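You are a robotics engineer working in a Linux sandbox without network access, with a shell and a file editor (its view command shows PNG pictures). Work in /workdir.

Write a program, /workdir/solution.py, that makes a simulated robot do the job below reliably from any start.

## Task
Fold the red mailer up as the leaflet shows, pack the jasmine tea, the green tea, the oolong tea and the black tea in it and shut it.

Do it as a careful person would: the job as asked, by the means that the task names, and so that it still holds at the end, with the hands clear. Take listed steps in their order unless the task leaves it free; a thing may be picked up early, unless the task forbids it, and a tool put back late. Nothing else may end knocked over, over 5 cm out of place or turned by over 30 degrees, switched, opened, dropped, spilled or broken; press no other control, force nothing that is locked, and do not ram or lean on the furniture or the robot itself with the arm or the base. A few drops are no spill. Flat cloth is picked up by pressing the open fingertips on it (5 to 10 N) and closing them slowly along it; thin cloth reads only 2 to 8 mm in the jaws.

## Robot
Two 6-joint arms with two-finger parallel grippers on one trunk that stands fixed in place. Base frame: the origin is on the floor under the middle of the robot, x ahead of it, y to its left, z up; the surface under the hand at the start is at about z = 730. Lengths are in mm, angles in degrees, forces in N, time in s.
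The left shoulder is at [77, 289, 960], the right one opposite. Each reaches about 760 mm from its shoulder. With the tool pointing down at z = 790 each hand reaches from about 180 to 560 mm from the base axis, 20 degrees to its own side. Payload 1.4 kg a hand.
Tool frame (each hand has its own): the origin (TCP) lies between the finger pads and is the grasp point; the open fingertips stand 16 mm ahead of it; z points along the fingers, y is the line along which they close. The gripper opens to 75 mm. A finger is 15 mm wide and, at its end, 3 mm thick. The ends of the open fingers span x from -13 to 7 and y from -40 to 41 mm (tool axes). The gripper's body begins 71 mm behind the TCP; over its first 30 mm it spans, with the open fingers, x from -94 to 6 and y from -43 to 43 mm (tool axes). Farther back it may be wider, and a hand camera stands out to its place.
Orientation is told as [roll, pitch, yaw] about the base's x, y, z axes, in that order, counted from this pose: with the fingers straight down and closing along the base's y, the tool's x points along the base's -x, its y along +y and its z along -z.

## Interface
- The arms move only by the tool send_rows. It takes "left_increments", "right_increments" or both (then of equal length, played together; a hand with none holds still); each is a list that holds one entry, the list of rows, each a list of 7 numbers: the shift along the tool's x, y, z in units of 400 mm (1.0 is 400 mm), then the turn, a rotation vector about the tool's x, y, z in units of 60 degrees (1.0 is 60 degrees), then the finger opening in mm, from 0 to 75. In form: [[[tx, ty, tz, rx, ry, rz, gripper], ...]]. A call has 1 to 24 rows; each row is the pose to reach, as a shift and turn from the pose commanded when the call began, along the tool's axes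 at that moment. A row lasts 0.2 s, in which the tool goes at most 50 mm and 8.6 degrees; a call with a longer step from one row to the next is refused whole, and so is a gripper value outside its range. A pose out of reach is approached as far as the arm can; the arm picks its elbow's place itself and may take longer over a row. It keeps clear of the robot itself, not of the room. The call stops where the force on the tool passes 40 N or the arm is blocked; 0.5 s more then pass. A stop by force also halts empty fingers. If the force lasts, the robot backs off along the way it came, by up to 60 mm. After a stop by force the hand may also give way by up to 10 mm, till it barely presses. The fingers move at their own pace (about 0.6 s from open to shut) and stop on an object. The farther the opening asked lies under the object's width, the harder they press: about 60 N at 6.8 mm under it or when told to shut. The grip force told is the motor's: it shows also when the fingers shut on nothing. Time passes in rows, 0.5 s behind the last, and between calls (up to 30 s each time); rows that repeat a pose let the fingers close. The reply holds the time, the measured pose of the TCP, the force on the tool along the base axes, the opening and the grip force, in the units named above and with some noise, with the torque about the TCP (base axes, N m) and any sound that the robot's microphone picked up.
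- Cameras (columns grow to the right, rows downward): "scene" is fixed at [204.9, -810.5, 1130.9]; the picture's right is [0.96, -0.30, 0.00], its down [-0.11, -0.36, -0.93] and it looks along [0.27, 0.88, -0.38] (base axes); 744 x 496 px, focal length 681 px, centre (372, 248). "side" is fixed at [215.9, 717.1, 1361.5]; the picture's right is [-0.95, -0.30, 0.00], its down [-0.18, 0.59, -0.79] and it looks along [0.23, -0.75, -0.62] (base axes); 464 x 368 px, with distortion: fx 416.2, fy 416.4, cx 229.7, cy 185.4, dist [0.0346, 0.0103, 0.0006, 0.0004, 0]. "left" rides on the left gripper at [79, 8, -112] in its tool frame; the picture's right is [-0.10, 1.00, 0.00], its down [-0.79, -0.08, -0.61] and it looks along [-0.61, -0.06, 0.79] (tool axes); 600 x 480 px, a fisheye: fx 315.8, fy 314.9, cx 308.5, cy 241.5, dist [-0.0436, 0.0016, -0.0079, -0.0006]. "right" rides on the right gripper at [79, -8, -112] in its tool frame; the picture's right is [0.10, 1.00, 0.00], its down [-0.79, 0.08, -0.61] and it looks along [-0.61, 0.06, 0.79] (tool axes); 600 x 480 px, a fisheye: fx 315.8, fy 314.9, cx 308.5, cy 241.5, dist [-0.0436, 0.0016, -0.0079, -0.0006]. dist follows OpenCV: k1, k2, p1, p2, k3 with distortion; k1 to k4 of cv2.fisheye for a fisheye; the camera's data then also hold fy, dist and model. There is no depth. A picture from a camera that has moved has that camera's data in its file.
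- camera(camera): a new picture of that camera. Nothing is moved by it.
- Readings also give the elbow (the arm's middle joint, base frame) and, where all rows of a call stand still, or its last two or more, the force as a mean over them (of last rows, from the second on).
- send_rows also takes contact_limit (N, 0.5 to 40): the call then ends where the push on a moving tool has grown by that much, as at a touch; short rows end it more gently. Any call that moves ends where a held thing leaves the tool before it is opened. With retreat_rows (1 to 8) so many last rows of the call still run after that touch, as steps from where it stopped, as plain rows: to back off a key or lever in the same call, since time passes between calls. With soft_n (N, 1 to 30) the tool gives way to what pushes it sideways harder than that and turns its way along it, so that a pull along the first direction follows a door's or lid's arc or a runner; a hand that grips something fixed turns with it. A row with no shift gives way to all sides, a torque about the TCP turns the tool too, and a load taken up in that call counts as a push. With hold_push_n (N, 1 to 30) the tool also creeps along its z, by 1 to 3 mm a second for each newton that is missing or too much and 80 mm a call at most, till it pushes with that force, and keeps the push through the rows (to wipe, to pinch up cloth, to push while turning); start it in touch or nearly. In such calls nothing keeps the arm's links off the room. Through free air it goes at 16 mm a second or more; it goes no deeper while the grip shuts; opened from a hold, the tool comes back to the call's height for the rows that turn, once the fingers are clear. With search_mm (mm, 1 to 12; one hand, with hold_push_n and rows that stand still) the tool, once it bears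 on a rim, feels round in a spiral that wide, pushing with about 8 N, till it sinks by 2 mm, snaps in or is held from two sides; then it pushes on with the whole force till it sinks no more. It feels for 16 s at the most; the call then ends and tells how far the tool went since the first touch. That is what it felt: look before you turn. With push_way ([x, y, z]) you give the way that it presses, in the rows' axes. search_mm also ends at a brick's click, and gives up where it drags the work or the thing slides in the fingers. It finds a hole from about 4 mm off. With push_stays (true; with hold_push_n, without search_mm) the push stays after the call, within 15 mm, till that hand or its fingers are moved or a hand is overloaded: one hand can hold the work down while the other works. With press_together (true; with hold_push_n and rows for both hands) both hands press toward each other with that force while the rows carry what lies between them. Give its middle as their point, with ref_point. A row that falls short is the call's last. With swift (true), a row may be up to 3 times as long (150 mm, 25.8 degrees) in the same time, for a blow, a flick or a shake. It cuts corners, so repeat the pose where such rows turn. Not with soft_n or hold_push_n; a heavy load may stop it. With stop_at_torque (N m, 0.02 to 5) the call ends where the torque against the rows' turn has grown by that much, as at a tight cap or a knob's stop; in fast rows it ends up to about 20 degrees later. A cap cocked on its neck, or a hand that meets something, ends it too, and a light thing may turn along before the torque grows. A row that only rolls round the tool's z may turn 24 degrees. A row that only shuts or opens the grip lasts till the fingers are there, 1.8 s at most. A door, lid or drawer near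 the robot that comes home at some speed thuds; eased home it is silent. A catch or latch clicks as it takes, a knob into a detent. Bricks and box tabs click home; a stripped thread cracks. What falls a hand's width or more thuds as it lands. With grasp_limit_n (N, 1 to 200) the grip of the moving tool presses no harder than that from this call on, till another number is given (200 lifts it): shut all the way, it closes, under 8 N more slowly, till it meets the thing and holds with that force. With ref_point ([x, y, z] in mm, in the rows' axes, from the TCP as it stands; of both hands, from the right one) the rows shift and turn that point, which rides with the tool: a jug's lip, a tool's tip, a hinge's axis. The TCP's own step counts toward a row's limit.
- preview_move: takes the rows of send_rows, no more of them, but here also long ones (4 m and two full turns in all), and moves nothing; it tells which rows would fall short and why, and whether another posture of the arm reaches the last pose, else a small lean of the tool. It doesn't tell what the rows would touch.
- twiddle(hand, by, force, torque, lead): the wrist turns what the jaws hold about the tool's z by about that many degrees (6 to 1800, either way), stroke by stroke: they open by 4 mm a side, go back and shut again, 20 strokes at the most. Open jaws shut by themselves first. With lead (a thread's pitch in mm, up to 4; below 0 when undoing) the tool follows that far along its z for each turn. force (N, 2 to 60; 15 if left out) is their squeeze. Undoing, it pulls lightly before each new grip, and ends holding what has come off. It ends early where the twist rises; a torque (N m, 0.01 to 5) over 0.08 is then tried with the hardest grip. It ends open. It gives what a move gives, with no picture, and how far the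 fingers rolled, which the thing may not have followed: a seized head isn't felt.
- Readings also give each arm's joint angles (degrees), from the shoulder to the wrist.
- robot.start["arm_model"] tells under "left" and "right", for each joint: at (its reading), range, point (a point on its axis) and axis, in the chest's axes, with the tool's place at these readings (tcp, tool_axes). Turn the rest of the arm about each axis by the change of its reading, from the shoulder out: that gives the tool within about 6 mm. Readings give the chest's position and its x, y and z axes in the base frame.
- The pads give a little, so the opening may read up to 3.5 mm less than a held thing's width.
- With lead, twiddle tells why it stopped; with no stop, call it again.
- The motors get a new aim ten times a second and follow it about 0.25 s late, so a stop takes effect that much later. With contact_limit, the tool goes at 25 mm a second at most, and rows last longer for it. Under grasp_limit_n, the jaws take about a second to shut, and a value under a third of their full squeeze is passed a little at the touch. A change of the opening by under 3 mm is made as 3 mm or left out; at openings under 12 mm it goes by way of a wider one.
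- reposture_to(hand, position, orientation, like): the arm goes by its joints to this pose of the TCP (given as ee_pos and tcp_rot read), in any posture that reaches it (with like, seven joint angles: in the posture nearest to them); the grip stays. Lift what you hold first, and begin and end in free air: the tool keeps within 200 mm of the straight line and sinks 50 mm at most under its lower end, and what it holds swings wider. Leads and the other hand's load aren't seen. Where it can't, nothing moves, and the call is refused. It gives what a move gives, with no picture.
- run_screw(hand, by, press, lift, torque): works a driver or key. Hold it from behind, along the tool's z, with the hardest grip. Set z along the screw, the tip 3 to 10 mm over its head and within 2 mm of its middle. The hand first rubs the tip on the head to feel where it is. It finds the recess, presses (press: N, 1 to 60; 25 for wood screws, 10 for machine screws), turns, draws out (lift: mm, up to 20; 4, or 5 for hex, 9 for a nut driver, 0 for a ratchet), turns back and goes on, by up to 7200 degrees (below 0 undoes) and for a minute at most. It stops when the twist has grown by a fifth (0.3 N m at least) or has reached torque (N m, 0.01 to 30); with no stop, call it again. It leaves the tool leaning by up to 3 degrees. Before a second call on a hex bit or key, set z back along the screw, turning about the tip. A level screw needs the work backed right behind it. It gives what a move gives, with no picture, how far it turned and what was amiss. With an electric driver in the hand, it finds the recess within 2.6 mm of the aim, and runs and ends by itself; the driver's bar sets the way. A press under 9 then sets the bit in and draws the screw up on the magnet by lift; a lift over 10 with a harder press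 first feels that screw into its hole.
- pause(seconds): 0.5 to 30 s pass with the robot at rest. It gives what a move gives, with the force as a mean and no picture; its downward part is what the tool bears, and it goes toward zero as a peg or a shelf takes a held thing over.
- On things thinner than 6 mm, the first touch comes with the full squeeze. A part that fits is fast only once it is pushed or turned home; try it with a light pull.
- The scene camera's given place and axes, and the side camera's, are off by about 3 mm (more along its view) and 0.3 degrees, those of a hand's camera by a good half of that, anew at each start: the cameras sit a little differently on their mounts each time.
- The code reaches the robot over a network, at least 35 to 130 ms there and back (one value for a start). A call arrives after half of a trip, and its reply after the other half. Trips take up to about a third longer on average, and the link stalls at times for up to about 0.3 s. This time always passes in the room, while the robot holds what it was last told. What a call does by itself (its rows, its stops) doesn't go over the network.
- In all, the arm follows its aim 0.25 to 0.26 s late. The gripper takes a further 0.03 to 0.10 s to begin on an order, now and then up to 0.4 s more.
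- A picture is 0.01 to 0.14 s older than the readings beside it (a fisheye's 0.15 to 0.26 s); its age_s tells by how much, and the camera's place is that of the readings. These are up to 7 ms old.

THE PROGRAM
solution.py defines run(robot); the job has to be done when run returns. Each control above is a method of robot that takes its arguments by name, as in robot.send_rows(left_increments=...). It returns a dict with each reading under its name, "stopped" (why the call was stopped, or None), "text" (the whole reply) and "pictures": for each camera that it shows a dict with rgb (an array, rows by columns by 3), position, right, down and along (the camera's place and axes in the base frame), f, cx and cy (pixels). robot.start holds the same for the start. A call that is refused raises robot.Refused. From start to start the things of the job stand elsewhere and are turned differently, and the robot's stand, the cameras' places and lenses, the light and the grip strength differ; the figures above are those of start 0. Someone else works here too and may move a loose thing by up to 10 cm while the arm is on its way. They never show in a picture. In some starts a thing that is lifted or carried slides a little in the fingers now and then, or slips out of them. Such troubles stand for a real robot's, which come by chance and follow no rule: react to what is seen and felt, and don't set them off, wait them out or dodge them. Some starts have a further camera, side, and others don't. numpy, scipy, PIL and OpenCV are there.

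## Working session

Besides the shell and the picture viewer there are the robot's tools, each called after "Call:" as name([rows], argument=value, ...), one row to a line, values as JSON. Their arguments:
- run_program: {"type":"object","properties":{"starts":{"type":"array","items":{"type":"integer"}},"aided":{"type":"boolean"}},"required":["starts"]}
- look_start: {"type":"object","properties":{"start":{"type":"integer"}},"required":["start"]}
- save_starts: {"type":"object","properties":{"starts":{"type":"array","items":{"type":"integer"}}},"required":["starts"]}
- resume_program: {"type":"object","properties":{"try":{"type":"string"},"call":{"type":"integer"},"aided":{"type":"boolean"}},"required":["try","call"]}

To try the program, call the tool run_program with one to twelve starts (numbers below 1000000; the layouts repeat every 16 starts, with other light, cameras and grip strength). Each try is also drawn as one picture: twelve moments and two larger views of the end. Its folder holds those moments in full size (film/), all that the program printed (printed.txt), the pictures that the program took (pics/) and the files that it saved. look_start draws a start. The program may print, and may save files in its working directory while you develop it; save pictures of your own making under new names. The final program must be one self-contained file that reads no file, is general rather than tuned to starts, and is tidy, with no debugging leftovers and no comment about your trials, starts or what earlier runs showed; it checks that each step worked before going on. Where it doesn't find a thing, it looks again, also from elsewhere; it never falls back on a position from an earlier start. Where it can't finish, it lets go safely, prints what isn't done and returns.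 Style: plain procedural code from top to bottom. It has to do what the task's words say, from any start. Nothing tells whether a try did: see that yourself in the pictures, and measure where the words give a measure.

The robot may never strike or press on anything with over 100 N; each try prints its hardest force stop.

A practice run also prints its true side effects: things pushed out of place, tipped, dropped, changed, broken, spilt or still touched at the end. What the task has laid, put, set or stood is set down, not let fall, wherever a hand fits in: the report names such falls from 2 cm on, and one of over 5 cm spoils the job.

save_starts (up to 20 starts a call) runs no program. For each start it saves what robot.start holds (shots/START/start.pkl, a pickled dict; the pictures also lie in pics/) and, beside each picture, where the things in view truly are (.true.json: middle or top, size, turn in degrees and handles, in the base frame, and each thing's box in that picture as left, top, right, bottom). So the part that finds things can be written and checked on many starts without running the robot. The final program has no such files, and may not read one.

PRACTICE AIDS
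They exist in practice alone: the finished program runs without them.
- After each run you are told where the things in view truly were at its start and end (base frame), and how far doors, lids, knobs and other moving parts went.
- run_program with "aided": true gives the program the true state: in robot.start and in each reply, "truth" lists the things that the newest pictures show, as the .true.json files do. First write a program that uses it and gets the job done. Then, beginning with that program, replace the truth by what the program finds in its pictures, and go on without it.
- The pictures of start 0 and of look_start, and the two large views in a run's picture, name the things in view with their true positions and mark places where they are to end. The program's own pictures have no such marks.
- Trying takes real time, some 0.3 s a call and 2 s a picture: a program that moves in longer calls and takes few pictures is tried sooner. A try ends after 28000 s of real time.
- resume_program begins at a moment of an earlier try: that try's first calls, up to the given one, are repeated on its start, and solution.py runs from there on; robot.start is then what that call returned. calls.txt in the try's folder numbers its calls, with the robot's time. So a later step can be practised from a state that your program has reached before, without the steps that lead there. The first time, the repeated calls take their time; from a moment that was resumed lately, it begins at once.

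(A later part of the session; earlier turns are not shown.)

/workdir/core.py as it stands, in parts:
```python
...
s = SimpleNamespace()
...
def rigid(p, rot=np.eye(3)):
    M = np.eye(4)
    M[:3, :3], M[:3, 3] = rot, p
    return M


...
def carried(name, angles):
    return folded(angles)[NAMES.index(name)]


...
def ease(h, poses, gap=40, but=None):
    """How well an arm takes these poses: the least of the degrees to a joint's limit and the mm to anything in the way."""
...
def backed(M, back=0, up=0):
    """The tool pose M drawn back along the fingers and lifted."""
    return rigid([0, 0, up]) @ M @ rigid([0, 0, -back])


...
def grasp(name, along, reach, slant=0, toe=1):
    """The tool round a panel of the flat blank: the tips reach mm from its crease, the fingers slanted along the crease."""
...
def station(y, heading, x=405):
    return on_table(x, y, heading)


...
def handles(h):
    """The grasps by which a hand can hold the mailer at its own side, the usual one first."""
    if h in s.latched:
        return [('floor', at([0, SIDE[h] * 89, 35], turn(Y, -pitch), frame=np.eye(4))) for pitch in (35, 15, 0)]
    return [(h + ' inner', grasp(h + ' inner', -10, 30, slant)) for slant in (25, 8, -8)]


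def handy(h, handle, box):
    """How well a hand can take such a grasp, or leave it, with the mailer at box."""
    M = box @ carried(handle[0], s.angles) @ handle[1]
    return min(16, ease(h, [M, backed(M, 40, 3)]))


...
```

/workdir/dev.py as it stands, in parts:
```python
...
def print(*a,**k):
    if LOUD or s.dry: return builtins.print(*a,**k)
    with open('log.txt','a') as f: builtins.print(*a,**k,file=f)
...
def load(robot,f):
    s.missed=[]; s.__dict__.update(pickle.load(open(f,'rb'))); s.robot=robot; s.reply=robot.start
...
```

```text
truly, parts that move: red mailer front wall turns from 90 (shut) to 0 (open) degrees: 0 at the start, 0 to 0.4 on the way, 0.2 at the end; red mailer left inner wall turns from 90 (shut) to 0 (open) degrees: 0 at the start, 0 to 124.2 on the way, 56.4 at the end; red mailer right front ear turns from 90 (shut) to 0 (open) degrees: -0 at the start, -0 to 2.4 on the way, 1.3 at the end; red mailer left wall top turns from 90 (shut) to 0 (open) degrees: 0 at the start, -0.5 to 13 on the way, -0.5 at the end; red mailer left outer wall turns from 90 (shut) to 0 (open) degrees: -0 at the start, -0.1 to 2.7 on the way, 0 at the end; red mailer right outer wall turns from 90 (shut) to 0 (open) degrees: -0 at the start, -2.7 to 2.9 on the way, 0 at the end; red mailer left front ear turns from 90 (shut) to 0 (open) degrees: -0 at the start, -0.1 to -0 on the way, -0.1 at the end; red mailer right wall top turns from 90 (shut) to 0 (open) degrees: 0 at the start, -1.1 to 13 on the way, -0.1 at the end
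201 TROUBLE the left hand has lost the left wing [('raise_back', 1612), ('regrip', 1230)]
239 TROUBLE the left hand has missed the left wing [('raise_back', 1608), ('take', 1195)]
277 TROUBLE the left hand has missed the left wing [('raise_back', 1608), ('take', 1195)]
Stopped because the left hand has missed the left wing. Not done: raise the back wall, raise the front wall, fold the left ears, fold the right ears, roll in the left wall, roll in the right wall, pack the jasmine tea, pack the green tea, pack the oolong tea, pack the black tea, fold the flaps of the lid, fold the last wing, shut the lid.

start 51: the program ran to its end; ended at 1105 s after 720 calls; force stops 0; side effects: none; picture: runs/121_start51/film.png
truly, at the start (base frame, mm): red mailer middle [396.0, 21.0, 731.0], turned -90.0 degrees; jasmine tea middle [573.0, 353.0, 740.0], turned -98.0 degrees; red mailer inside top [400.0, 21.0, 732.0], turned -90.0 degrees; green tea middle [296.0, -237.0, 740.0], turned -1.0 degrees; oolong tea middle [545.0, 238.0, 740.0], turned -115.0 degrees; black tea middle [443.0, -276.0, 740.0], turned -45.0 degrees; red mailer left wall top middle [396.0, 174.0, 731.0], turned to 0.0 degrees (shut 90.0, open 0.0); red mailer left inner wall middle [396.0, 206.0, 731.0], turned to 0.0 degrees (shut 90.0, open 0.0); red mailer right inner wall middle [397.0, -164.0, 731.0], turned to 0.0 degrees (shut 90.0, open 0.0); red mailer right wall top middle [397.0, -133.0, 731.0], turned to 0.0 degrees (shut 90.0, open 0.0); red mailer left outer wall middle [396.0, 142.0, 731.0], turned to -0.0 degrees (shut 90.0, open 0.0); red mailer right outer wall middle [397.0, -101.0, 731.0], turned to -0.0 degrees (shut 90.0, open 0.0); red mailer right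 front ear middle [313.0, -93.0, 731.0], turned to -0.0 degrees (shut 90.0, open 0.0); red mailer left front ear middle [312.0, 135.0, 731.0], turned to -0.0 degrees (shut 90.0, open 0.0); red mailer left back ear middle [480.0, 135.0, 731.0], turned to 0.0 degrees (shut 90.0, open 0.0); red mailer right back ear middle [481.0, -93.0, 731.0], turned to 0.0 degrees (shut 90.0, open 0.0)
truly, at the end (base frame, mm): red mailer left wall top middle [416.0, 92.0, 790.0], turned to 86.3 degrees (shut 90.0, open 0.0); red mailer right wall top middle [391.0, -85.0, 790.0], turned to 87.0 degrees (shut 90.0, open 0.0); red mailer left outer wall middle [416.0, 95.0, 761.0], turned to 89.5 degrees (shut 90.0, open 0.0); red mailer right outer wall middle [391.0, -88.0, 761.0], turned to 89.5 degrees (shut 90.0, open 0.0); red mailer left lid wing middle [414.0, 84.0, 766.0], turned to 93.9 degrees (shut 90.0, open 0.0); red mailer right lid wing middle [392.0, -78.0, 766.0], turned to 89.3 degrees (shut 90.0, open 0.0); red mailer left inner wall middle [415.0, 89.0, 761.0], turned to 93.0 degrees (shut 90.0, open 0.0); red mailer right inner wall middle [392.0, -82.0, 761.0], turned to 92.2 degrees (shut 90.0, open 0.0); red mailer lid middle [404.0, 4.0, 788.0], turned to 91.0 degrees (shut 90.0, open 0.0); red mailer front wall middle [347.0, 11.0, 760.0], turned to 89.1 degrees (shut 90.0, open 0.0); red mailer tuck flap middle [350.0, 11.0, 759.0], turned to 88.7 degrees (shut 90.0, open 0.0)
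truly, parts that move: red mailer left wall top turns from 90 (shut) to 0 (open) degrees: 0 at the start, -1.9 to 92.2 on the way, 86.3 at the end; red mailer left inner wall turns from 90 (shut) to 0 (open) degrees: 0 at the start, 0 to 132.1 on the way, 93 at the end; red mailer right inner wall turns from 90 (shut) to 0 (open) degrees: 0 at the start, 0 to 132 on the way, 92.2 at the end; red mailer right wall top turns from 90 (shut) to 0 (open) degrees: 0 at the start, -2.2 to 90.7 on the way, 87 at the end; red mailer left outer wall turns from 90 (shut) to 0 (open) degrees: -0 at the start, -2.1 to 90.6 on the way, 89.5 at the end; red mailer right outer wall turns from 90 (shut) to 0 (open) degrees: -0 at the start, -3.8 to 90.4 on the way, 89.5 at the end; red mailer right front ear turns from 90 (shut) to 0 (open) degrees: -0 at the start, -48.1 to 167.7 on the way, 89.5 at the end; red mailer left front ear turns from 90 (shut) to 0 (open) degrees: -0 at the start, -48.1 to 166.3 on the way, 89.5 at the end
The mailer is folded, packed and shut.
```

```bash
cd /workdir; for k in 42 44 50; do echo "== $k"; sed -n '/## raise_back/,$p' runs/121_start$k/log.txt | cut -c1-190 | head -24; done
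```

```text
== 42
## raise_back call 140 t 207.0 real 308
swung r [  -3.5 -169.    21.1] g 1.7 35.3 F [-5.1, -1.0, 3.4]  T 372 44 21  front=1 ri=58 li=57
  sv 146 off [5. 1.] 0.2 moved 4 1 q 0.98 0s 
top l [179.1  81.8  -2.5] g 45.9 9.2 F [-0.1, 2.6, 19.4]  T 372 44 21  ri=58 lw=46
top l [181.7  80.7  -2.5] g 44.2 10.8 F [-3.8, 3.4, 20.6]  T 372 44 21  ri=58 lw=65
  sv 166 off [4. 1.] 0.3 moved 1 0 q 0.98 0s lw 29/30
  sv 170 off [5. 0.] 0.3 moved 0 0 q 0.98 0s 
took l [180.4  98.9  18.7] g 1.7 35.3 F [-0.4, 0.0, 2.4]  T 371 44 21 1 ri=57 lw=47
swung l [156.7 107.1  68.3] g 1.7 35.4 F [5.7, 0.8, -2.9]  T 366 43 23 3 ri=58 back=15 lw=28 lid=14
swung l [ 98.  107.7 116.1] g 1.7 34.7 F [4.1, 1.9, -4.1]  T 366 43 23 1 ri=58 li=57 lw=9 lid=12
swung l [ 98.6 107.7 118.9] g 1.7 35.3 F [-3.1, 1.9, 2.6]  T 396 -14 22 1 ri=58 li=57 lw=8 lid=8
  ! 181 stopped in row 9 (left hand): the held thing left the tool; the commanded pose is now the measured one
TROUBLE the left hand has lost the left wing [('raise_back', 1612), ('regrip', 1230)] T 406 -16 18  rfe=1 ri=58 rbe=1 back=23 li=57 lw=37
  sv 205 off [4. 1.] 0.5 moved 8 1 q 0.94 4s front 1/1 back 22/23 lid -0/-0? tuck 1/0? lfe 1/0 lbe -0/0 lo -0/0 li 57/57 lw 37/37 rfe 1/1 rbe 1/1 ro -0/0 ri 59/58 rw 0/0
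  sv 209 off [5. 2.] 0.6 moved 1 0 q 0.93 1s ri 58/58
took r [ -11.8 -171.7   23.1] g 1.7 34.4 F [-1.2, 0.8, 0.1]  T 406 -17 18  rfe=1 front=1 ri=58 rbe=1 back=23 li=57
swung r [ -11.3 -173.    22.5] g 1.7 35.5 F [5.0, -1.0, 0.7]  T 372 40 21  rfe=1 ri=59 rbe=1 back=22 li=57
  sv 219 off [4. 1.] 0.1 moved 4 1 q 0.93 1s back 22/22? lw 29/37
took l [168.4 105.   59.4] g 0.0 9.3 F [-1.0, 0.7, 0.9]  T 372 40 21  rfe=1 ri=59 rbe=1 back=24 lw=37
TROUBLE the left hand has missed the left wing [('raise_back', 1608), ('take', 1195)] T 372 40 21  rfe=1 ri=59 rbe=1 back=24 lw=37
  sv 243 off [4. 1.] 0.3 moved 0 0 q 0.95 3s front 0/1 back 26/26 lid 0/-0 tuck 1/0? lfe 0/0 lbe -0/0 lo 0/1 li 57/57 lw 38/37 rfe 1/1 rbe 1/1 ro -1/0 ri 60/59 rw 0/0?
  sv 247 off [4. 2.] 0.3 moved 2 0 q 0.94 1s ri 60/59
took r [  -9.9 -171.3   24.6] g 1.7 35.1 F [1.3, -0.4, 0.4]  T 377 41 20  rfe=1 ri=59 rbe=1 back=26 li=57
  sv 256 off [5. 1.] 0.5 moved 6 1 q 0.93 1s back 25/26? lw 37/37
== 44
## raise_back call 152 t 234.3 real 335
swung r [  -1.  -169.4   22.8] g 1.5 48.5 F [-4.0, -1.0, 4.6]  T 389 43 22  li=56 ri=58
  sv 158 off [-14.   6.] -0.0 moved 3 0 q 0.98 0s 
top l [181.8  78.7  -3.4] g 46.4 5.3 F [-4.8, 5.0, 19.8]  T 388 42 22  lw=46 ri=59
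top l [188.6  74.4  -1. ] g 43.3 5.2 F [-2.9, 2.6, 19.2]  T 387 42 22  lw=69 ri=59
  sv 178 off [-14.   6.] 0.2 moved 0 0 q 0.98 1s lw 32/32
  sv 182 off [-15.   5.] 0.1 moved 1 0 q 0.98 1s 
took l [180.2  99.1  18. ] g 1.5 37.3 F [-9.5, -0.6, 3.0]  T 387 42 22  lw=48 ri=59
swung l [158.3 107.1  67.6] g 1.5 37.8 F [6.5, 0.6, -2.6]  T 383 42 23 2 lw=30 back=15 ri=60 lid=14
swung l [ 99.  108.2 116.6] g 1.5 37.6 F [3.5, 1.9, -2.6]  T 383 42 23  lw=9 ri=59 lid=11
swung l [ 98.1 109.1 117.7] g 1.5 37.6 F [-4.1, 2.8, 2.8]  T 413 -12 21 1 lw=9 ro=-1 ri=60 lid=9
  ! 193 stopped in row 9 (left hand): the held thing left the tool; the commanded pose is now the measured one
TROUBLE the left hand has lost the left wing [('raise_back', 1612), ('regrip', 1230)] T 417 -13 20 2 rfe=2 lw=82 back=44 ro=2 ri=58 rbe=1 lid=7
  sv 217 off [-15.   6.] -0.2 moved 2 0 q 0.96 3s front 1/1 back 23/23 lid 1/1? tuck 1/0? lfe 0/-0 lbe 0/0 lo -0/0 li 57/56 lw 46/46 rfe 1/1 rbe 1/1 ro -0/0 ri 58/58 rw 0/0
  sv 221 off [-15.   5.] -0.2 moved 0 0 q 0.94 1s ri 58/58
took r [ -10.6 -171.9   26.3] g 1.5 50.6 F [-3.6, 0.6, 1.6]  T 418 -13 20  li=56 rfe=1 back=23 ri=58 rbe=1
swung r [  -9.2 -174.9   26.9] g 1.5 50.6 F [5.5, -1.7, 0.6]  T 394 42 21  li=56 rfe=1 back=23 ri=58 rbe=1
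  sv 231 off [-15.   7.] -0.0 moved 6 1 q 0.96 1s back 24/23? lw 46/46
took l [163.5 102.2  67.5] g 0.0 39.7 F [-5.0, 1.5, -0.1]  T 394 43 21  rfe=1 lw=59 back=19 ri=59 rbe=1
TROUBLE the left hand has missed the left wing [('raise_back', 1608), ('take', 1195)] T 394 43 21  rfe=1 lw=59 back=19 ri=59 rbe=1
  sv 255 off [-16.   5.] 0.0 moved 1 0 q 0.98 3s front 1/1 back 24/25 lid 0/0 tuck 1/0? lfe 0/0 lbe -0/-0 lo -0/0 li 56/56 lw 47/46 rfe 1/1 rbe 1/1 ro -1/-0 ri 59/58 rw 0/0?
  sv 259 off [-15.   5.] 0.0 moved 0 0 q 0.95 1s ri 59/58
took r [ -10.  -170.9   25.7] g 1.5 51.1 F [-3.2, -0.3, 3.0]  T 394 42 21  li=56 rfe=1 back=25 ri=58 rbe=1
  sv 268 off [-15.   6.] 0.1 moved 0 0 q 0.96 1s back 24/24? lw 46/46
== 50
## raise_back call 156 t 247.0 real 347
swung r [   0.3 -167.4   24.1] g 1.6 51.7 F [-5.0, -1.3, 3.9]  T 376 48 22  li=57 ri=58
  sv 162 off [-2. -1.] 0.0 moved 2 0 q 0.99 0s 
top l [182.9  80.8  -1.7] g 46.1 6.0 F [-5.0, 6.2, 20.6]  T 375 47 22  ri=58 lw=47
top l [182.4  79.5  -1.7] g 43.6 5.3 F [-3.4, 4.8, 21.0]  T 375 47 22  ri=58 lw=69
  sv 182 off [-1. -2.] 0.3 moved 1 0 q 0.98 0s lw 32/32
  sv 186 off [-2. -1.] 0.0 moved 2 0 q 0.98 1s 
took l [180.9  99.4  18.1] g 1.6 51.9 F [-10.9, -1.2, 3.8]  T 375 47 22  ri=58 lw=48
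swung l [158.3 106.7  67.9] g 1.6 52.0 F [6.7, 2.0, -3.6]  T 371 47 23 2 ri=59 back=16 lw=29 lid=14
swung l [ 98.7 107.9 115.5] g 1.6 52.1 F [5.5, 1.9, -4.7]  T 371 47 23  li=57 ri=58 lw=9 lid=11
swung l [ 98.7 108.9 116.3] g 1.6 51.4 F [-5.3, 2.8, 3.7]  T 400 -11 21 1 li=57 ri=58 lw=9 lid=9
  ! 197 stopped in row 9 (left hand): the held thing left the tool; the commanded pose is now the measured one
TROUBLE the left hand has lost the left wing [('raise_back', 1612), ('regrip', 1230)] T 403 -10 20 2 rfe=2 ro=2 rt=-1 ri=58 back=43 rbe=1 lw=82 lid=10
  sv 221 off [-3. -1.] -0.3 moved 1 0 q 0.98 3s front 0/0 back 24/24 lid 3/3? tuck 1/0? lfe -0/-0 lbe -0/0 lo -1/0 li 58/57 lw 47/46 rfe 1/1 rbe 1/1 ro -0/0 ri 58/58 rw 0/0
  sv 225 off [-2. -1.] -0.2 moved 0 0 q 0.95 1s ri 58/58
took r [  -9.4 -171.7   26.2] g 1.6 52.0 F [-1.0, 0.2, 0.7]  T 404 -10 20  li=57 rfe=1 ri=57 back=24 rbe=1 lid=3
swung r [  -8.6 -177.2   26.2] g 1.6 52.0 F [5.1, -1.6, 0.6]  T 379 41 21  li=57 rfe=1 ri=58 back=24 rbe=1 lid=3
  sv 235 off [-2. -1.] 0.2 moved 8 1 q 0.95 1s back 24/24? lw 47/46
took l [162.6 100.8  70.7] g 0.0 20.0 F [-2.5, 1.3, 1.1]  T 380 41 21  rfe=1 ri=58 back=20 rbe=1 lw=60 lid=2
TROUBLE the left hand has missed the left wing [('raise_back', 1608), ('take', 1195)] T 380 41 21  rfe=1 ri=58 back=20 rbe=1 lw=60 lid=2
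  sv 259 off [-3. -1.] 0.2 moved 1 0 q 0.98 4s front 0/0 back 24/26 lid 3/2 tuck 1/0? lfe -1/-0 lbe -0/-0 lo -0/0 li 57/57 lw 47/47 rfe 0/1 rbe 0/1 ro -1/-0 ri 59/58 rw 1/0?
  sv 263 off [-3. -0.] 0.2 moved 0 0 q 0.96 1s ri 58/58
took r [ -10.2 -171.3   26.3] g 1.6 52.1 F [1.5, -1.2, 0.8]  T 381 41 21  li=57 rfe=1 ri=58 back=26 rbe=1 lid=2
  sv 272 off [-2. -1.] -0.0 moved 2 0 q 0.95 1s back 25/26? lw 47/47
```

```bash
cd /workdir; for r in 117 121; do for f in runs/${r}_start*/log.txt; do echo "== $f"; sed -n '/## raise_back/,/## raise_front/p' $f | grep -E "^took l|^swung l|regripped|TROUBLE" | head -7 | awk '{printf "%s\n", substr($0,1,150)}' | sed -n '4,7p'; done; done | cut -c1-150; grep -n "def regrip" -A16 old/v117/e_job.py; grep -n "regrip" old/v117/f_steps.py
```

```text
== runs/117_start28/log.txt
swung l [ 97.4 108.6 115.3] g 1.5 50.9 F [-4.2, 1.5, 2.8]  T 414 -13 21 1 li=57 lw=8 lid=9 ri=62 ro=-4
TROUBLE the left hand has lost the left wing [('raise_back', 1584), ('regrip', 1223)] T 416 -13 20 5 li=57 lw=59 rfe=3 lid=7 ri=58 ro=4
took l [167.8 103.3  57.8] g 1.5 50.9 F [0.4, 0.7, 3.1]  T 396 42 21  lw=30 back=22 rfe=1 ri=59
swung l [ 98.  107.6 118.4] g 1.5 50.9 F [5.4, 0.8, -4.2]  T 393 42 22  li=57 lw=8 rfe=1 lid=8 ri=59
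== runs/117_start29/log.txt
swung l [ 97.4 108.7 117.9] g 1.8 37.0 F [-4.3, 1.8, 3.1]  T 397 -10 22 1 ri=58 li=57 lw=8 lid=10
swung l [ 14.6 110.1 127.3] g 1.6 59.6 F [2.7, 0.7, 3.4]  T 399 -11 21 5 rfe=2 rt=1 ri=58 ro=3 rbe=-3 li=57 lw=5
swung l [-41.6 112.1  87.5] g 1.6 59.7 F [0.7, 0.9, 5.6]  T 399 -11 21 5 ri=58 ro=5 lo=-2 rbe=-6 li=57 lw=4
swung l [ 89.3 111.9 123. ] g 1.6 59.2 F [-8.8, 1.5, -0.2]  T 403 -10 20 3 rfe=1 ri=60 lbe=-1 lw=-3 lid=2
== runs/117_start30/log.txt
swung l [ 97.6 108.5 117.4] g 1.8 34.7 F [-4.4, 1.7, 3.3]  T 401 -11 21 1 ri=58 lid=10 lw=8
swung l [ 14.  110.7 125.6] g 1.6 56.2 F [3.2, 0.4, 2.7]  T 402 -11 21 5 li=56 rbe=-3 ro=3 ri=57 rfe=2 lw=6
swung l [-40.3 114.3  83.9] g 1.6 55.5 F [-0.3, 2.4, 6.2]  T 402 -12 21 4 lo=-2 li=56 rbe=-5 ro=4 ri=57 lw=2
swung l [ 88.7 114.5 119. ] g 1.6 55.3 F [-7.8, 1.4, -1.5]  T 406 -10 19 2 ri=58 rfe=1 lid=2 lbe=-1 lw=-3
== runs/117_start31/log.txt
swung l [ 96.9 108.3 117.3] g 1.8 33.7 F [-4.1, 2.4, 2.1]  T 403 -11 22 1 ri=57 lid=10 lw=8
swung l [ 16.2 111.2 128.4] g 1.6 55.0 F [2.6, 1.9, 3.9]  T 409 -12 20 5 ro=3 rt=1 ri=58 rbe=-3 rfe=2 li=57 lw=7
swung l [-39.2 116.5  84.6] g 1.6 55.3 F [0.3, 1.8, 6.1]  T 408 -14 21 4 ro=4 ri=58 rbe=-6 li=57 lo=-2 lw=4
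swung l [ 90.6 115.2 118.7] g 1.6 54.9 F [-7.6, 0.9, -2.3]  T 413 -13 19 2 ri=60 rfe=1 li=57 lid=2 lbe=-1 lw=-2
== runs/117_start32/log.txt
swung l [100.6 110.3 116.1] g 1.9 36.4 F [-4.2, 2.7, 2.5]  T 397 -7 21 1 li=56 lw=10 ri=58 lid=10
swung l [ 16.2 113.7 127.4] g 1.5 59.6 F [2.9, 3.3, 4.5]  T 400 -8 20 5 li=56 rfe=2 lw=7 rt=1 ro=3 ri=58 rbe=-3
swung l [-37.6 116.1  87.6] g 1.7 59.5 F [-1.3, 3.6, 5.8]  T 400 -9 20 6 lo=-2 li=56 lw=6 ro=6 ri=58 rbe=-8
swung l [ 89.7 116.9 120.8] g 1.5 59.5 F [-9.5, 2.5, -1.4]  T 402 -9 20 3 li=56 lbe=-1 rfe=2 lw=-2 ro=2 ri=58 rbe=-1 lid=2
== runs/117_start33/log.txt
swung l [ 99.9 108.9 118.3] g 1.8 35.9 F [-4.1, 3.1, 4.1]  T 403 -10 21  ri=58 lw=9 lid=12
swung l [ 22.9 119.3 133.1] g 1.6 58.1 F [-0.1, 6.5, 7.5]  T 410 -12 20 4 li=57 ro=2 ri=58 rbe=-2 rfe=2 lw=9
swung l [-37.4 124.   82.9] g 1.8 57.9 F [-2.5, 3.8, 6.4]  T 414 -16 19 1 li=57 ro=1 ri=58 rbe=-2 lw=2
swung l [ 96.4 123.2 121.1] g 1.6 57.9 F [-7.7, 3.0, 2.1]  T 415 -16 19 1 ro=-5 ri=62 rbe=-1 rfe=1 lw=1 lid=9
== runs/117_start34/log.txt
swung l [ 97.3 109.4 116.3] g 1.6 52.3 F [-4.9, 2.0, 2.9]  T 398 -8 22 1 ro=-1 ri=59 li=57 lw=8 lid=10
swung l [ 14.4 110.6 125.6] g 1.6 51.8 F [4.6, -0.5, 1.2]  T 401 -10 21 5 rfe=2 ro=3 rt=1 ri=59 rbe=-3 li=57 lw=6
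swung l [-39.3 111.8  87.3] g 1.6 51.6 F [0.5, 1.1, 6.1]  T 401 -11 21 6 ro=6 ri=58 rbe=-7 lo=-2 li=57 lw=6
swung l [ 88.3 112.7 121.8] g 1.6 52.2 F [-9.2, 1.0, -2.4]  T 405 -10 20 3 rfe=1 ri=60 li=57 lbe=-1 lw=-4 lid=2
== runs/117_start35/log.txt
swung l [ 98.8 107.9 117.9] g 1.6 53.3 F [-3.9, 2.8, 2.7]  T 406 -14 21 1 ri=59 li=57 lw=9 lid=8
TROUBLE the left hand has lost the left wing [('raise_back', 1584), ('regrip', 1223)] T 411 -14 19  ri=58 li=57 rfe=1 lw=29
took l [170.6 104.3  61.5] g 1.6 52.6 F [4.8, 2.4, -0.1]  T 384 40 21  ri=59 rfe=1 back=22 lw=30
swung l [103.1 107.5 121.5] g 1.6 53.0 F [5.3, 2.3, -2.0]  T 383 40 21  ri=60 li=57 ro=-1 rfe=1 lw=9 lid=9
== runs/117_start36/log.txt
swung l [100.9 108.3 117.6] g 1.8 35.0 F [-3.8, 2.2, 2.9]  T 392 -11 21  li=55 ri=57 lid=10 lw=9
swung l [ 15.  111.  125.4] g 1.6 56.1 F [3.9, -0.2, 0.6]  T 393 -11 21 5 li=55 rbe=-3 ri=58 ro=3 rfe=2 lw=6
swung l [-39.5 111.5  87.2] g 1.6 56.2 F [0.9, 1.8, 5.0]  T 392 -11 21 6 lo=-2 li=55 rbe=-7 ri=57 ro=6 lw=5
swung l [ 90.5 113.  121. ] g 1.6 55.6 F [-7.7, 1.9, -1.2]  T 397 -10 20 3 lbe=-1 rbe=-1 ri=58 ro=2 rfe=2 lid=2 lw=-3
== runs/117_start37/log.txt
swung l [ 97.9 108.8 117.5] g 1.9 33.1 F [-3.7, 2.2, 2.1]  T 391 -17 21 1 li=57 ri=58 lw=8 lid=10
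TROUBLE the left hand has lost the left wing [('raise_back', 1584), ('regrip', 1223)] T 397 -16 19  rfe=1 li=57 ri=58 lw=29
took l [167.5 105.   57.8] g 1.9 34.2 F [-3.2, 1.9, 1.8]  T 373 36 21  rfe=1 back=21 ri=58 lw=29
swung l [100.1 109.5 117.8] g 1.9 33.5 F [4.7, 0.9, -4.4]  T 371 36 21  rfe=1 li=57 ri=58 lw=9 lid=7
== runs/117_start38/log.txt
swung l [ 96.8 109.1 116. ] g 1.9 35.9 F [-4.3, 1.9, 2.8]  T 391 -12 22 1 ro=-1 ri=59 li=57 lw=7 lid=10
swung l [ 14.5 110.  126.4] g 1.6 57.3 F [3.2, 2.1, 3.0]  T 393 -13 21 5 rfe=2 ro=3 rt=1 ri=59 li=57 rbe=-3 lw=6
swung l [-39.9 112.3  85.9] g 1.6 56.1 F [0.9, 1.3, 5.3]  T 393 -14 21 5 ro=5 lo=-2 ri=58 li=57 rbe=-7 lw=5
swung l [ 87.9 112.4 121.3] g 1.6 56.9 F [-8.0, 0.8, -0.7]  T 397 -13 20 3 rfe=1 ro=2 ri=59 li=57 lbe=-1 lw=-4 lid=2
== runs/117_start39/log.txt
swung l [ 97.3 106.9 116.9] g 1.8 36.7 F [-3.6, 2.0, 3.0]  T 395 -14 21 1 lw=8 lid=10 ri=57
swung l [ 16.7 109.2 127.8] g 1.4 58.9 F [1.9, 0.7, 3.0]  T 400 -14 20 6 lw=7 li=57 rbe=-3 ro=3 rt=1 ri=58 rfe=2
swung l [-39.  112.   87.4] g 1.4 59.2 F [1.0, 1.6, 4.7]  T 399 -14 20 6 lw=6 lo=-2 li=57 rbe=-8 ro=6 ri=57
swung l [ 89.  113.9 120.3] g 1.4 59.9 F [-7.4, 1.1, -1.6]  T 403 -13 19 3 lw=-3 lid=2 lbe=-1 li=57 ro=1 ri=58 rfe=1
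== runs/121_start40/log.txt
swung l [ 98.2 108.1 117.1] g 1.6 36.7 F [-4.0, 1.8, 2.3]  T 390 -10 22 1 ro=-1 ri=59 back=58 lid=10 lw=7
regripped l [104.1  97.  121.2] g 1.5 59.1 F [2.2, 3.1, 4.4]  T 396 -11 20 7 ro=2 rt=2 ri=60 rfe=1 lid=14 li=56 lw=7
swung l [ 22.   96.7 127.2] g 1.5 58.9 F [2.8, 1.3, 3.6]  T 396 -12 20 7 rbe=-3 ro=3 rt=3 ri=58 rw=1 rfe=1 li=56 lw=7
swung l [-34.1  98.5  86.6] g 1.6 58.5 F [0.2, 2.8, 6.0]  T 394 -15 21 7 rbe=-9 ro=7 ri=58 rw=1 li=56 lo=-2 lw=7
== runs/121_start41/log.txt
swung l [ 98.7 107.9 116.3] g 1.8 34.2 F [-3.2, 1.7, 3.1]  T 396 -11 22 1 li=57 ri=59 lw=9 lid=9
regripped l [101.5  98.3 118.3] g 1.5 54.8 F [-4.8, 5.3, 1.2]  T 404 -10 19 6 li=57 ri=60 rfe=1 rt=1 ro=2 lw=8 lid=9
swung l [ 22.1  97.5 123.8] g 1.5 54.7 F [4.5, 1.7, 1.5]  T 404 -11 19 8 li=57 ri=61 rfe=1 rt=2 ro=3 rbe=-3 lw=9
swung l [-34.3 100.7  84.4] g 1.5 55.0 F [1.3, 2.5, 5.6]  T 397 -15 22 7 li=57 lo=-2 ri=59 ro=7 rbe=-9 lw=6
== runs/121_start42/log.txt
swung l [ 98.6 107.7 118.9] g 1.7 35.3 F [-3.1, 1.9, 2.6]  T 396 -14 22 1 ri=58 li=57 lw=8 lid=8
TROUBLE the left hand has lost the left wing [('raise_back', 1612), ('regrip', 1230)] T 406 -16 18  rfe=1 ri=58 rbe=1 back=23 li=57 lw=37
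took l [168.4 105.   59.4] g 0.0 9.3 F [-1.0, 0.7, 0.9]  T 372 40 21  rfe=1 ri=59 rbe=1 back=24 lw=37
TROUBLE the left hand has missed the left wing [('raise_back', 1608), ('take', 1195)] T 372 40 21  rfe=1 ri=59 rbe=1 back=24 lw=37
== runs/121_start43/log.txt
swung l [ 98.6 108.3 117.9] g 1.8 34.3 F [-4.8, 1.1, 2.0]  T 406 -13 21 1 li=58 ri=58 lw=8 lid=10
TROUBLE the left hand has lost the left wing [('raise_back', 1612), ('regrip', 1230)] T 417 -13 18  li=58 rfe=1 ri=57 back=21 lw=39
took l [170.  102.5  61.3] g 0.0 8.9 F [0.6, 2.4, -2.6]  T 373 42 21  rfe=1 ri=57 back=8 lw=69 lid=-2
TROUBLE the left hand has missed the left wing [('raise_back', 1608), ('take', 1195)] T 373 42 21  rfe=1 ri=57 back=8 lw=69 lid=-2
== runs/121_start44/log.txt
swung l [ 98.1 109.1 117.7] g 1.5 37.6 F [-4.1, 2.8, 2.8]  T 413 -12 21 1 lw=9 ro=-1 ri=60 lid=9
TROUBLE the left hand has lost the left wing [('raise_back', 1612), ('regrip', 1230)] T 417 -13 20 2 rfe=2 lw=82 back=44 ro=2 ri=58 rbe=1 lid=7
took l [163.5 102.2  67.5] g 0.0 39.7 F [-5.0, 1.5, -0.1]  T 394 43 21  rfe=1 lw=59 back=19 ri=59 rbe=1
TROUBLE the left hand has missed the left wing [('raise_back', 1608), ('take', 1195)] T 394 43 21  rfe=1 lw=59 back=19 ri=59 rbe=1
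== runs/121_start45/log.txt
swung l [ 98.5 108.9 116.6] g 1.8 36.7 F [-4.3, 3.2, 3.2]  T 384 -15 21 1 ri=60 ro=-1 li=56 lw=8 lid=8
TROUBLE the left hand has lost the left wing [('raise_back', 1612), ('regrip', 1230)] T 393 -14 18  ri=59 rfe=1 back=22 li=56 lw=41
took l [167.2 100.7  63.9] g 1.8 36.9 F [3.7, 2.8, -0.2]  T 363 38 20  ri=61 rfe=1 back=21 lw=41
swung l [102.4 107.4 119.5] g 1.8 36.8 F [5.2, 1.5, -2.7]  T 362 38 21  ri=61 rfe=1 li=56 lw=10 lid=8
== runs/121_start46/log.txt
swung l [ 97.5 109.3 116.9] g 1.9 34.6 F [-3.8, 2.1, 3.4]  T 402 -10 22 1 li=56 ri=57 lid=9 lw=8
regripped l [103.4 102.7 118.3] g 1.6 56.3 F [-7.0, 6.9, 1.7]  T 412 -11 19 5 li=56 ro=2 rt=2 ri=58 rfe=2 lid=11 lw=10
swung l [ 22.7 102.1 125. ] g 1.6 56.0 F [2.9, 3.5, 4.5]  T 412 -11 19 7 li=56 rbe=-3 ro=3 rt=2 ri=58 rfe=2 lw=9
swung l [-31.8 106.7  83.3] g 1.6 56.1 F [-0.5, 3.5, 6.9]  T 408 -14 20 6 lo=-2 li=56 rbe=-8 ro=6 ri=57 lw=6
== runs/121_start47/log.txt
swung l [ 98.8 108.5 119. ] g 1.8 33.1 F [-3.8, 1.3, 3.1]  T 404 -11 22 1 ri=58 lid=10 lw=7
regripped l [102.  100.1 118.3] g 1.6 55.3 F [-8.9, 4.9, 1.8]  T 414 -12 19 6 ri=59 rt=1 ro=2 rfe=1 lid=9 li=57 lw=10
swung l [ 21.7  99.8 124.9] g 1.6 54.5 F [3.8, 2.4, 3.3]  T 414 -13 19 7 ri=59 rt=2 ro=3 rbe=-3 rfe=2 li=57 lw=9
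swung l [-32.7 104.6  83.9] g 1.6 54.8 F [-0.3, 3.4, 5.9]  T 408 -17 21 6 ri=58 ro=6 rbe=-8 lo=-2 li=57 lw=6
== runs/121_start48/log.txt
swung l [ 97.4 108.5 117.4] g 1.6 36.8 F [-3.5, 2.2, 3.4]  T 397 -10 22 1 li=57 ro=-1 ri=58 lw=8 lid=10
regripped l [100.5 101.  119.8] g 1.5 60.0 F [-5.6, 4.2, 0.9]  T 401 -10 21 6 li=57 rfe=1 ro=2 rt=1 ri=59 lw=7 lid=14
swung l [ 19.9 100.2 125.2] g 1.5 59.6 F [2.1, 3.4, 4.5]  T 401 -11 21 7 li=57 rfe=2 ro=3 rt=2 ri=58 rbe=-3 lw=7
swung l [-33.7  96.5  88.8] g 1.6 59.7 F [-0.3, 3.1, 7.5]  T 402 -16 21 8 lo=-2 li=57 ro=8 ri=57 rbe=-10 lw=9
== runs/121_start49/log.txt
swung l [ 98.7 109.  117.8] g 1.8 35.2 F [-3.7, 2.5, 2.4]  T 404 -9 22 1 li=56 ri=58 lw=9 lid=9
regripped l [103.6 103.3 118.1] g 1.6 58.5 F [-8.1, 5.5, 1.0]  T 415 -11 18 5 li=56 rfe=2 ro=2 ri=58 lw=10 lid=10
swung l [ 23.  102.8 125.4] g 1.5 57.9 F [2.4, 3.6, 4.9]  T 415 -12 18 6 li=56 rfe=2 ro=3 rt=2 ri=58 rbe=-3 lw=10
swung l [-31.6 105.5  86.4] g 1.6 57.6 F [0.3, 3.7, 6.3]  T 411 -15 20 7 lo=-2 li=56 ro=7 ri=58 rbe=-9 lw=8
== runs/121_start50/log.txt
swung l [ 98.7 108.9 116.3] g 1.6 51.4 F [-5.3, 2.8, 3.7]  T 400 -11 21 1 li=57 ri=58 lw=9 lid=9
TROUBLE the left hand has lost the left wing [('raise_back', 1612), ('regrip', 1230)] T 403 -10 20 2 rfe=2 ro=2 rt=-1 ri=58 back=43 rbe=1 lw=82 lid=10
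took l [162.6 100.8  70.7] g 0.0 20.0 F [-2.5, 1.3, 1.1]  T 380 41 21  rfe=1 ri=58 back=20 rbe=1 lw=60 lid=2
TROUBLE the left hand has missed the left wing [('raise_back', 1608), ('take', 1195)] T 380 41 21  rfe=1 ri=58 back=20 rbe=1 lw=60 lid=2
== runs/121_start51/log.txt
swung l [ 97.7 108.9 116. ] g 1.6 52.8 F [-4.7, 1.9, 3.5]  T 404 -12 21 1 li=56 ri=60 ro=-2 lw=9 lid=9
regripped l [104.  100.  120.1] g 1.6 53.2 F [4.6, 3.6, 4.7]  T 410 -14 19 7 li=56 ri=60 ro=5 rfe=3 lw=8 lid=15
swung l [ 22.   98.9 128.2] g 1.6 53.3 F [1.7, 4.3, 5.9]  T 410 -15 20 8 li=56 ri=58 ro=7 rfe=6 rbe=-6 lw=8
swung l [-30.7 100.5  87.7] g 1.6 53.1 F [0.7, 3.4, 6.1]  T 414 -19 19 8 li=56 ri=58 lo=-2 ro=8 rbe=-10 lw=9
249:def regrip(h, G, force):
250-    """Loosen the jaws, turn them on the panel to the grasp G and grip again."""
251-    name = s.arm[h].holds[0]
252-    s.arm[h].holds = None
253-    go(h, s.arm[h].aim, gap=[14], hold=0)
254-    B = s.box @ carried(name, s.angles) @ G
255-    shift = rigid(TIP)
256-    follow(h, [between(s.arm[h].aim @ shift, B @ shift, t) @ inv(shift) for t in np.arange(1, 9) / 8])
257-    if grip(h, force) < .7:
258-        raise Trouble(f'the {h} hand has lost the {name}')
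259-    s.arm[h].holds = name, G
260-
261-
262-def let_go(h, gap=30, back=45, up=10):
263-    """Stop pushing, open the jaws and draw them back."""
264-    a = s.arm[h]
265-    a.holds = None
346:    regrip(L, grasp(wing, 187, 22, -58), 50)
```

```bash
cd /workdir/tmp; cat > w1.py <<'EOF'
from audit import *
load(Rb,'/workdir/runs/121_start44/c152.pkl'); s.teas={}
w='left wing'
def e(box,G,back,wing,gap=5): return ease(L,[box@carried(w,{'back':back,w:wing})@G],gap)
for toe in (1,):
  for slant in (0,-11,-20,-30,-40):
    G=grasp(w,182,25,slant,toe)
    print('slant',slant,'take',[ (hd,round(min(e(station(45,hd,365),G,0,48,36),ease(L,[backed(rigid(station(45,hd,365)[:3,1]*36)@station(45,hd,365)@carried(w,{w:48})@G,up=15)],36)))) for hd in (22,30,38,46)])
    for back in (90,105,120,142):
        res=[]
        for x in (390,420,450,480):
          for y in (-70,-40,-10,30):
            for hd in (-10,0,10,20,30):
              for wing in (10,0,-15):
                b=station(y,hd,x); v=e(b,G,back,wing)
                if v>3:
                    r=handy(R,handles(R)[0],b)
                    res.append((round(min(v,r),0),x,y,hd,wing))
        print('  back',back,sorted(res,reverse=True)[:5])
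EOF
time python w1.py
```

```text
slant 0 take [(22, 46), (30, 47), (38, 49), (46, 37)]
  back 90 [(np.float64(13.0), 480, -70, 0, 10), (np.float64(12.0), 480, -40, 0, 10), (np.float64(10.0), 480, -10, 0, 10), (np.float64(10.0), 480, -70, 10, 0), (np.float64(9.0), 480, -40, 10, 0)]
  back 105 [(np.float64(15.0), 480, -70, 20, -15), (np.float64(14.0), 450, -70, 20, -15), (np.float64(12.0), 480, 30, 30, -15), (np.float64(12.0), 450, -40, 20, -15), (np.float64(11.0), 480, -40, 20, -15)]
  back 120 [(16, 480, -40, 20, -15), (16, 480, -70, 20, -15), (16, 450, -40, 20, -15), (np.float64(14.0), 450, -70, 20, -15), (np.float64(14.0), 420, -10, 20, -15)]
  back 142 [(np.float64(16.0), 480, 30, 20, -15), (np.float64(16.0), 480, -10, 20, -15), (16, 480, -70, 10, -15), (16, 450, 30, 20, -15), (16, 450, -70, 10, -15)]
slant -11 take [(22, 36), (30, 44), (38, 44), (46, 45)]
  back 90 [(16, 480, 30, 30, 10), (16, 480, 30, 30, 0), (16, 480, 30, 20, 10), (16, 480, 30, 20, 0), (16, 480, 30, 10, 10)]
  back 105 [(16, 480, 30, 30, -15), (16, 480, 30, 20, 0), (16, 480, 30, 10, 10), (16, 480, -10, 30, -15), (16, 480, -10, 20, 0)]
  back 120 [(16, 480, 30, 30, -15), (16, 480, 30, 20, -15), (np.float64(16.0), 480, 30, 10, 0), (16, 480, -10, 30, -15), (16, 480, -10, 20, -15)]
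  back 142 [(16, 480, 30, 20, -15), (16, 480, -10, 20, -15), (16, 480, -10, 10, -15), (16, 480, -40, 20, -15), (16, 480, -40, 10, -15)]
slant -20 take [(22, 12), (30, 37), (38, 41), (46, 41)]
  back 90 [(16, 480, 30, 30, 10), (16, 480, 30, 30, 0), (16, 480, 30, 30, -15), (16, 480, 30, 20, 10), (16, 480, 30, 20, 0)]
  back 105 [(16, 480, 30, 30, 10), (16, 480, 30, 30, 0), (16, 480, 30, 30, -15), (16, 480, 30, 20, 10), (16, 480, 30, 20, 0)]
  back 120 [(16, 480, 30, 30, -15), (16, 480, 30, 20, 0), (16, 480, 30, 20, -15), (16, 480, 30, 10, 10), (16, 480, 30, 10, 0)]
  back 142 [(16, 480, 30, 20, -15), (16, 480, 30, 10, -15), (16, 480, 30, 0, 0), (16, 480, -10, 20, -15), (16, 480, -10, 10, -15)]
slant -30 take [(22, -99), (30, 10), (38, 31), (46, 38)]
  back 90 [(16, 480, 30, 30, 10), (16, 480, 30, 30, 0), (16, 480, 30, 30, -15), (16, 480, 30, 20, 10), (16, 480, 30, 20, 0)]
  back 105 [(16, 480, 30, 30, 10), (16, 480, 30, 30, 0), (16, 480, 30, 30, -15), (16, 480, 30, 20, 10), (16, 480, 30, 20, 0)]
  back 120 [(16, 480, 30, 30, 0), (16, 480, 30, 30, -15), (16, 480, 30, 20, 10), (16, 480, 30, 20, 0), (16, 480, 30, 20, -15)]
  back 142 [(16, 480, 30, 20, -15), (16, 480, 30, 10, -15), (16, 480, 30, 0, 0), (16, 480, 30, -10, 10), (16, 480, -10, 30, -15)]
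slant -40 take [(22, -99), (30, -99), (38, 9), (46, 26)]
  back 90 [(16, 480, 30, 30, 10), (16, 480, 30, 30, 0), (16, 480, 30, 30, -15), (16, 480, 30, 20, 10), (16, 480, 30, 20, 0)]
  back 105 [(16, 480, 30, 30, 10), (16, 480, 30, 30, 0), (16, 480, 30, 30, -15), (16, 480, 30, 20, 10), (16, 480, 30, 20, 0)]
  back 120 [(16, 480, 30, 30, 10), (16, 480, 30, 30, 0), (16, 480, 30, 30, -15), (16, 480, 30, 20, 10), (16, 480, 30, 20, 0)]
  back 142 [(16, 480, 30, 30, -15), (16, 480, 30, 20, -15), (16, 480, 30, 10, -15), (16, 480, 30, 0, 0), (16, 480, 30, 0, -15)]
real	0m15.235s
user	0m15.135s
sys	0m0.156s
```

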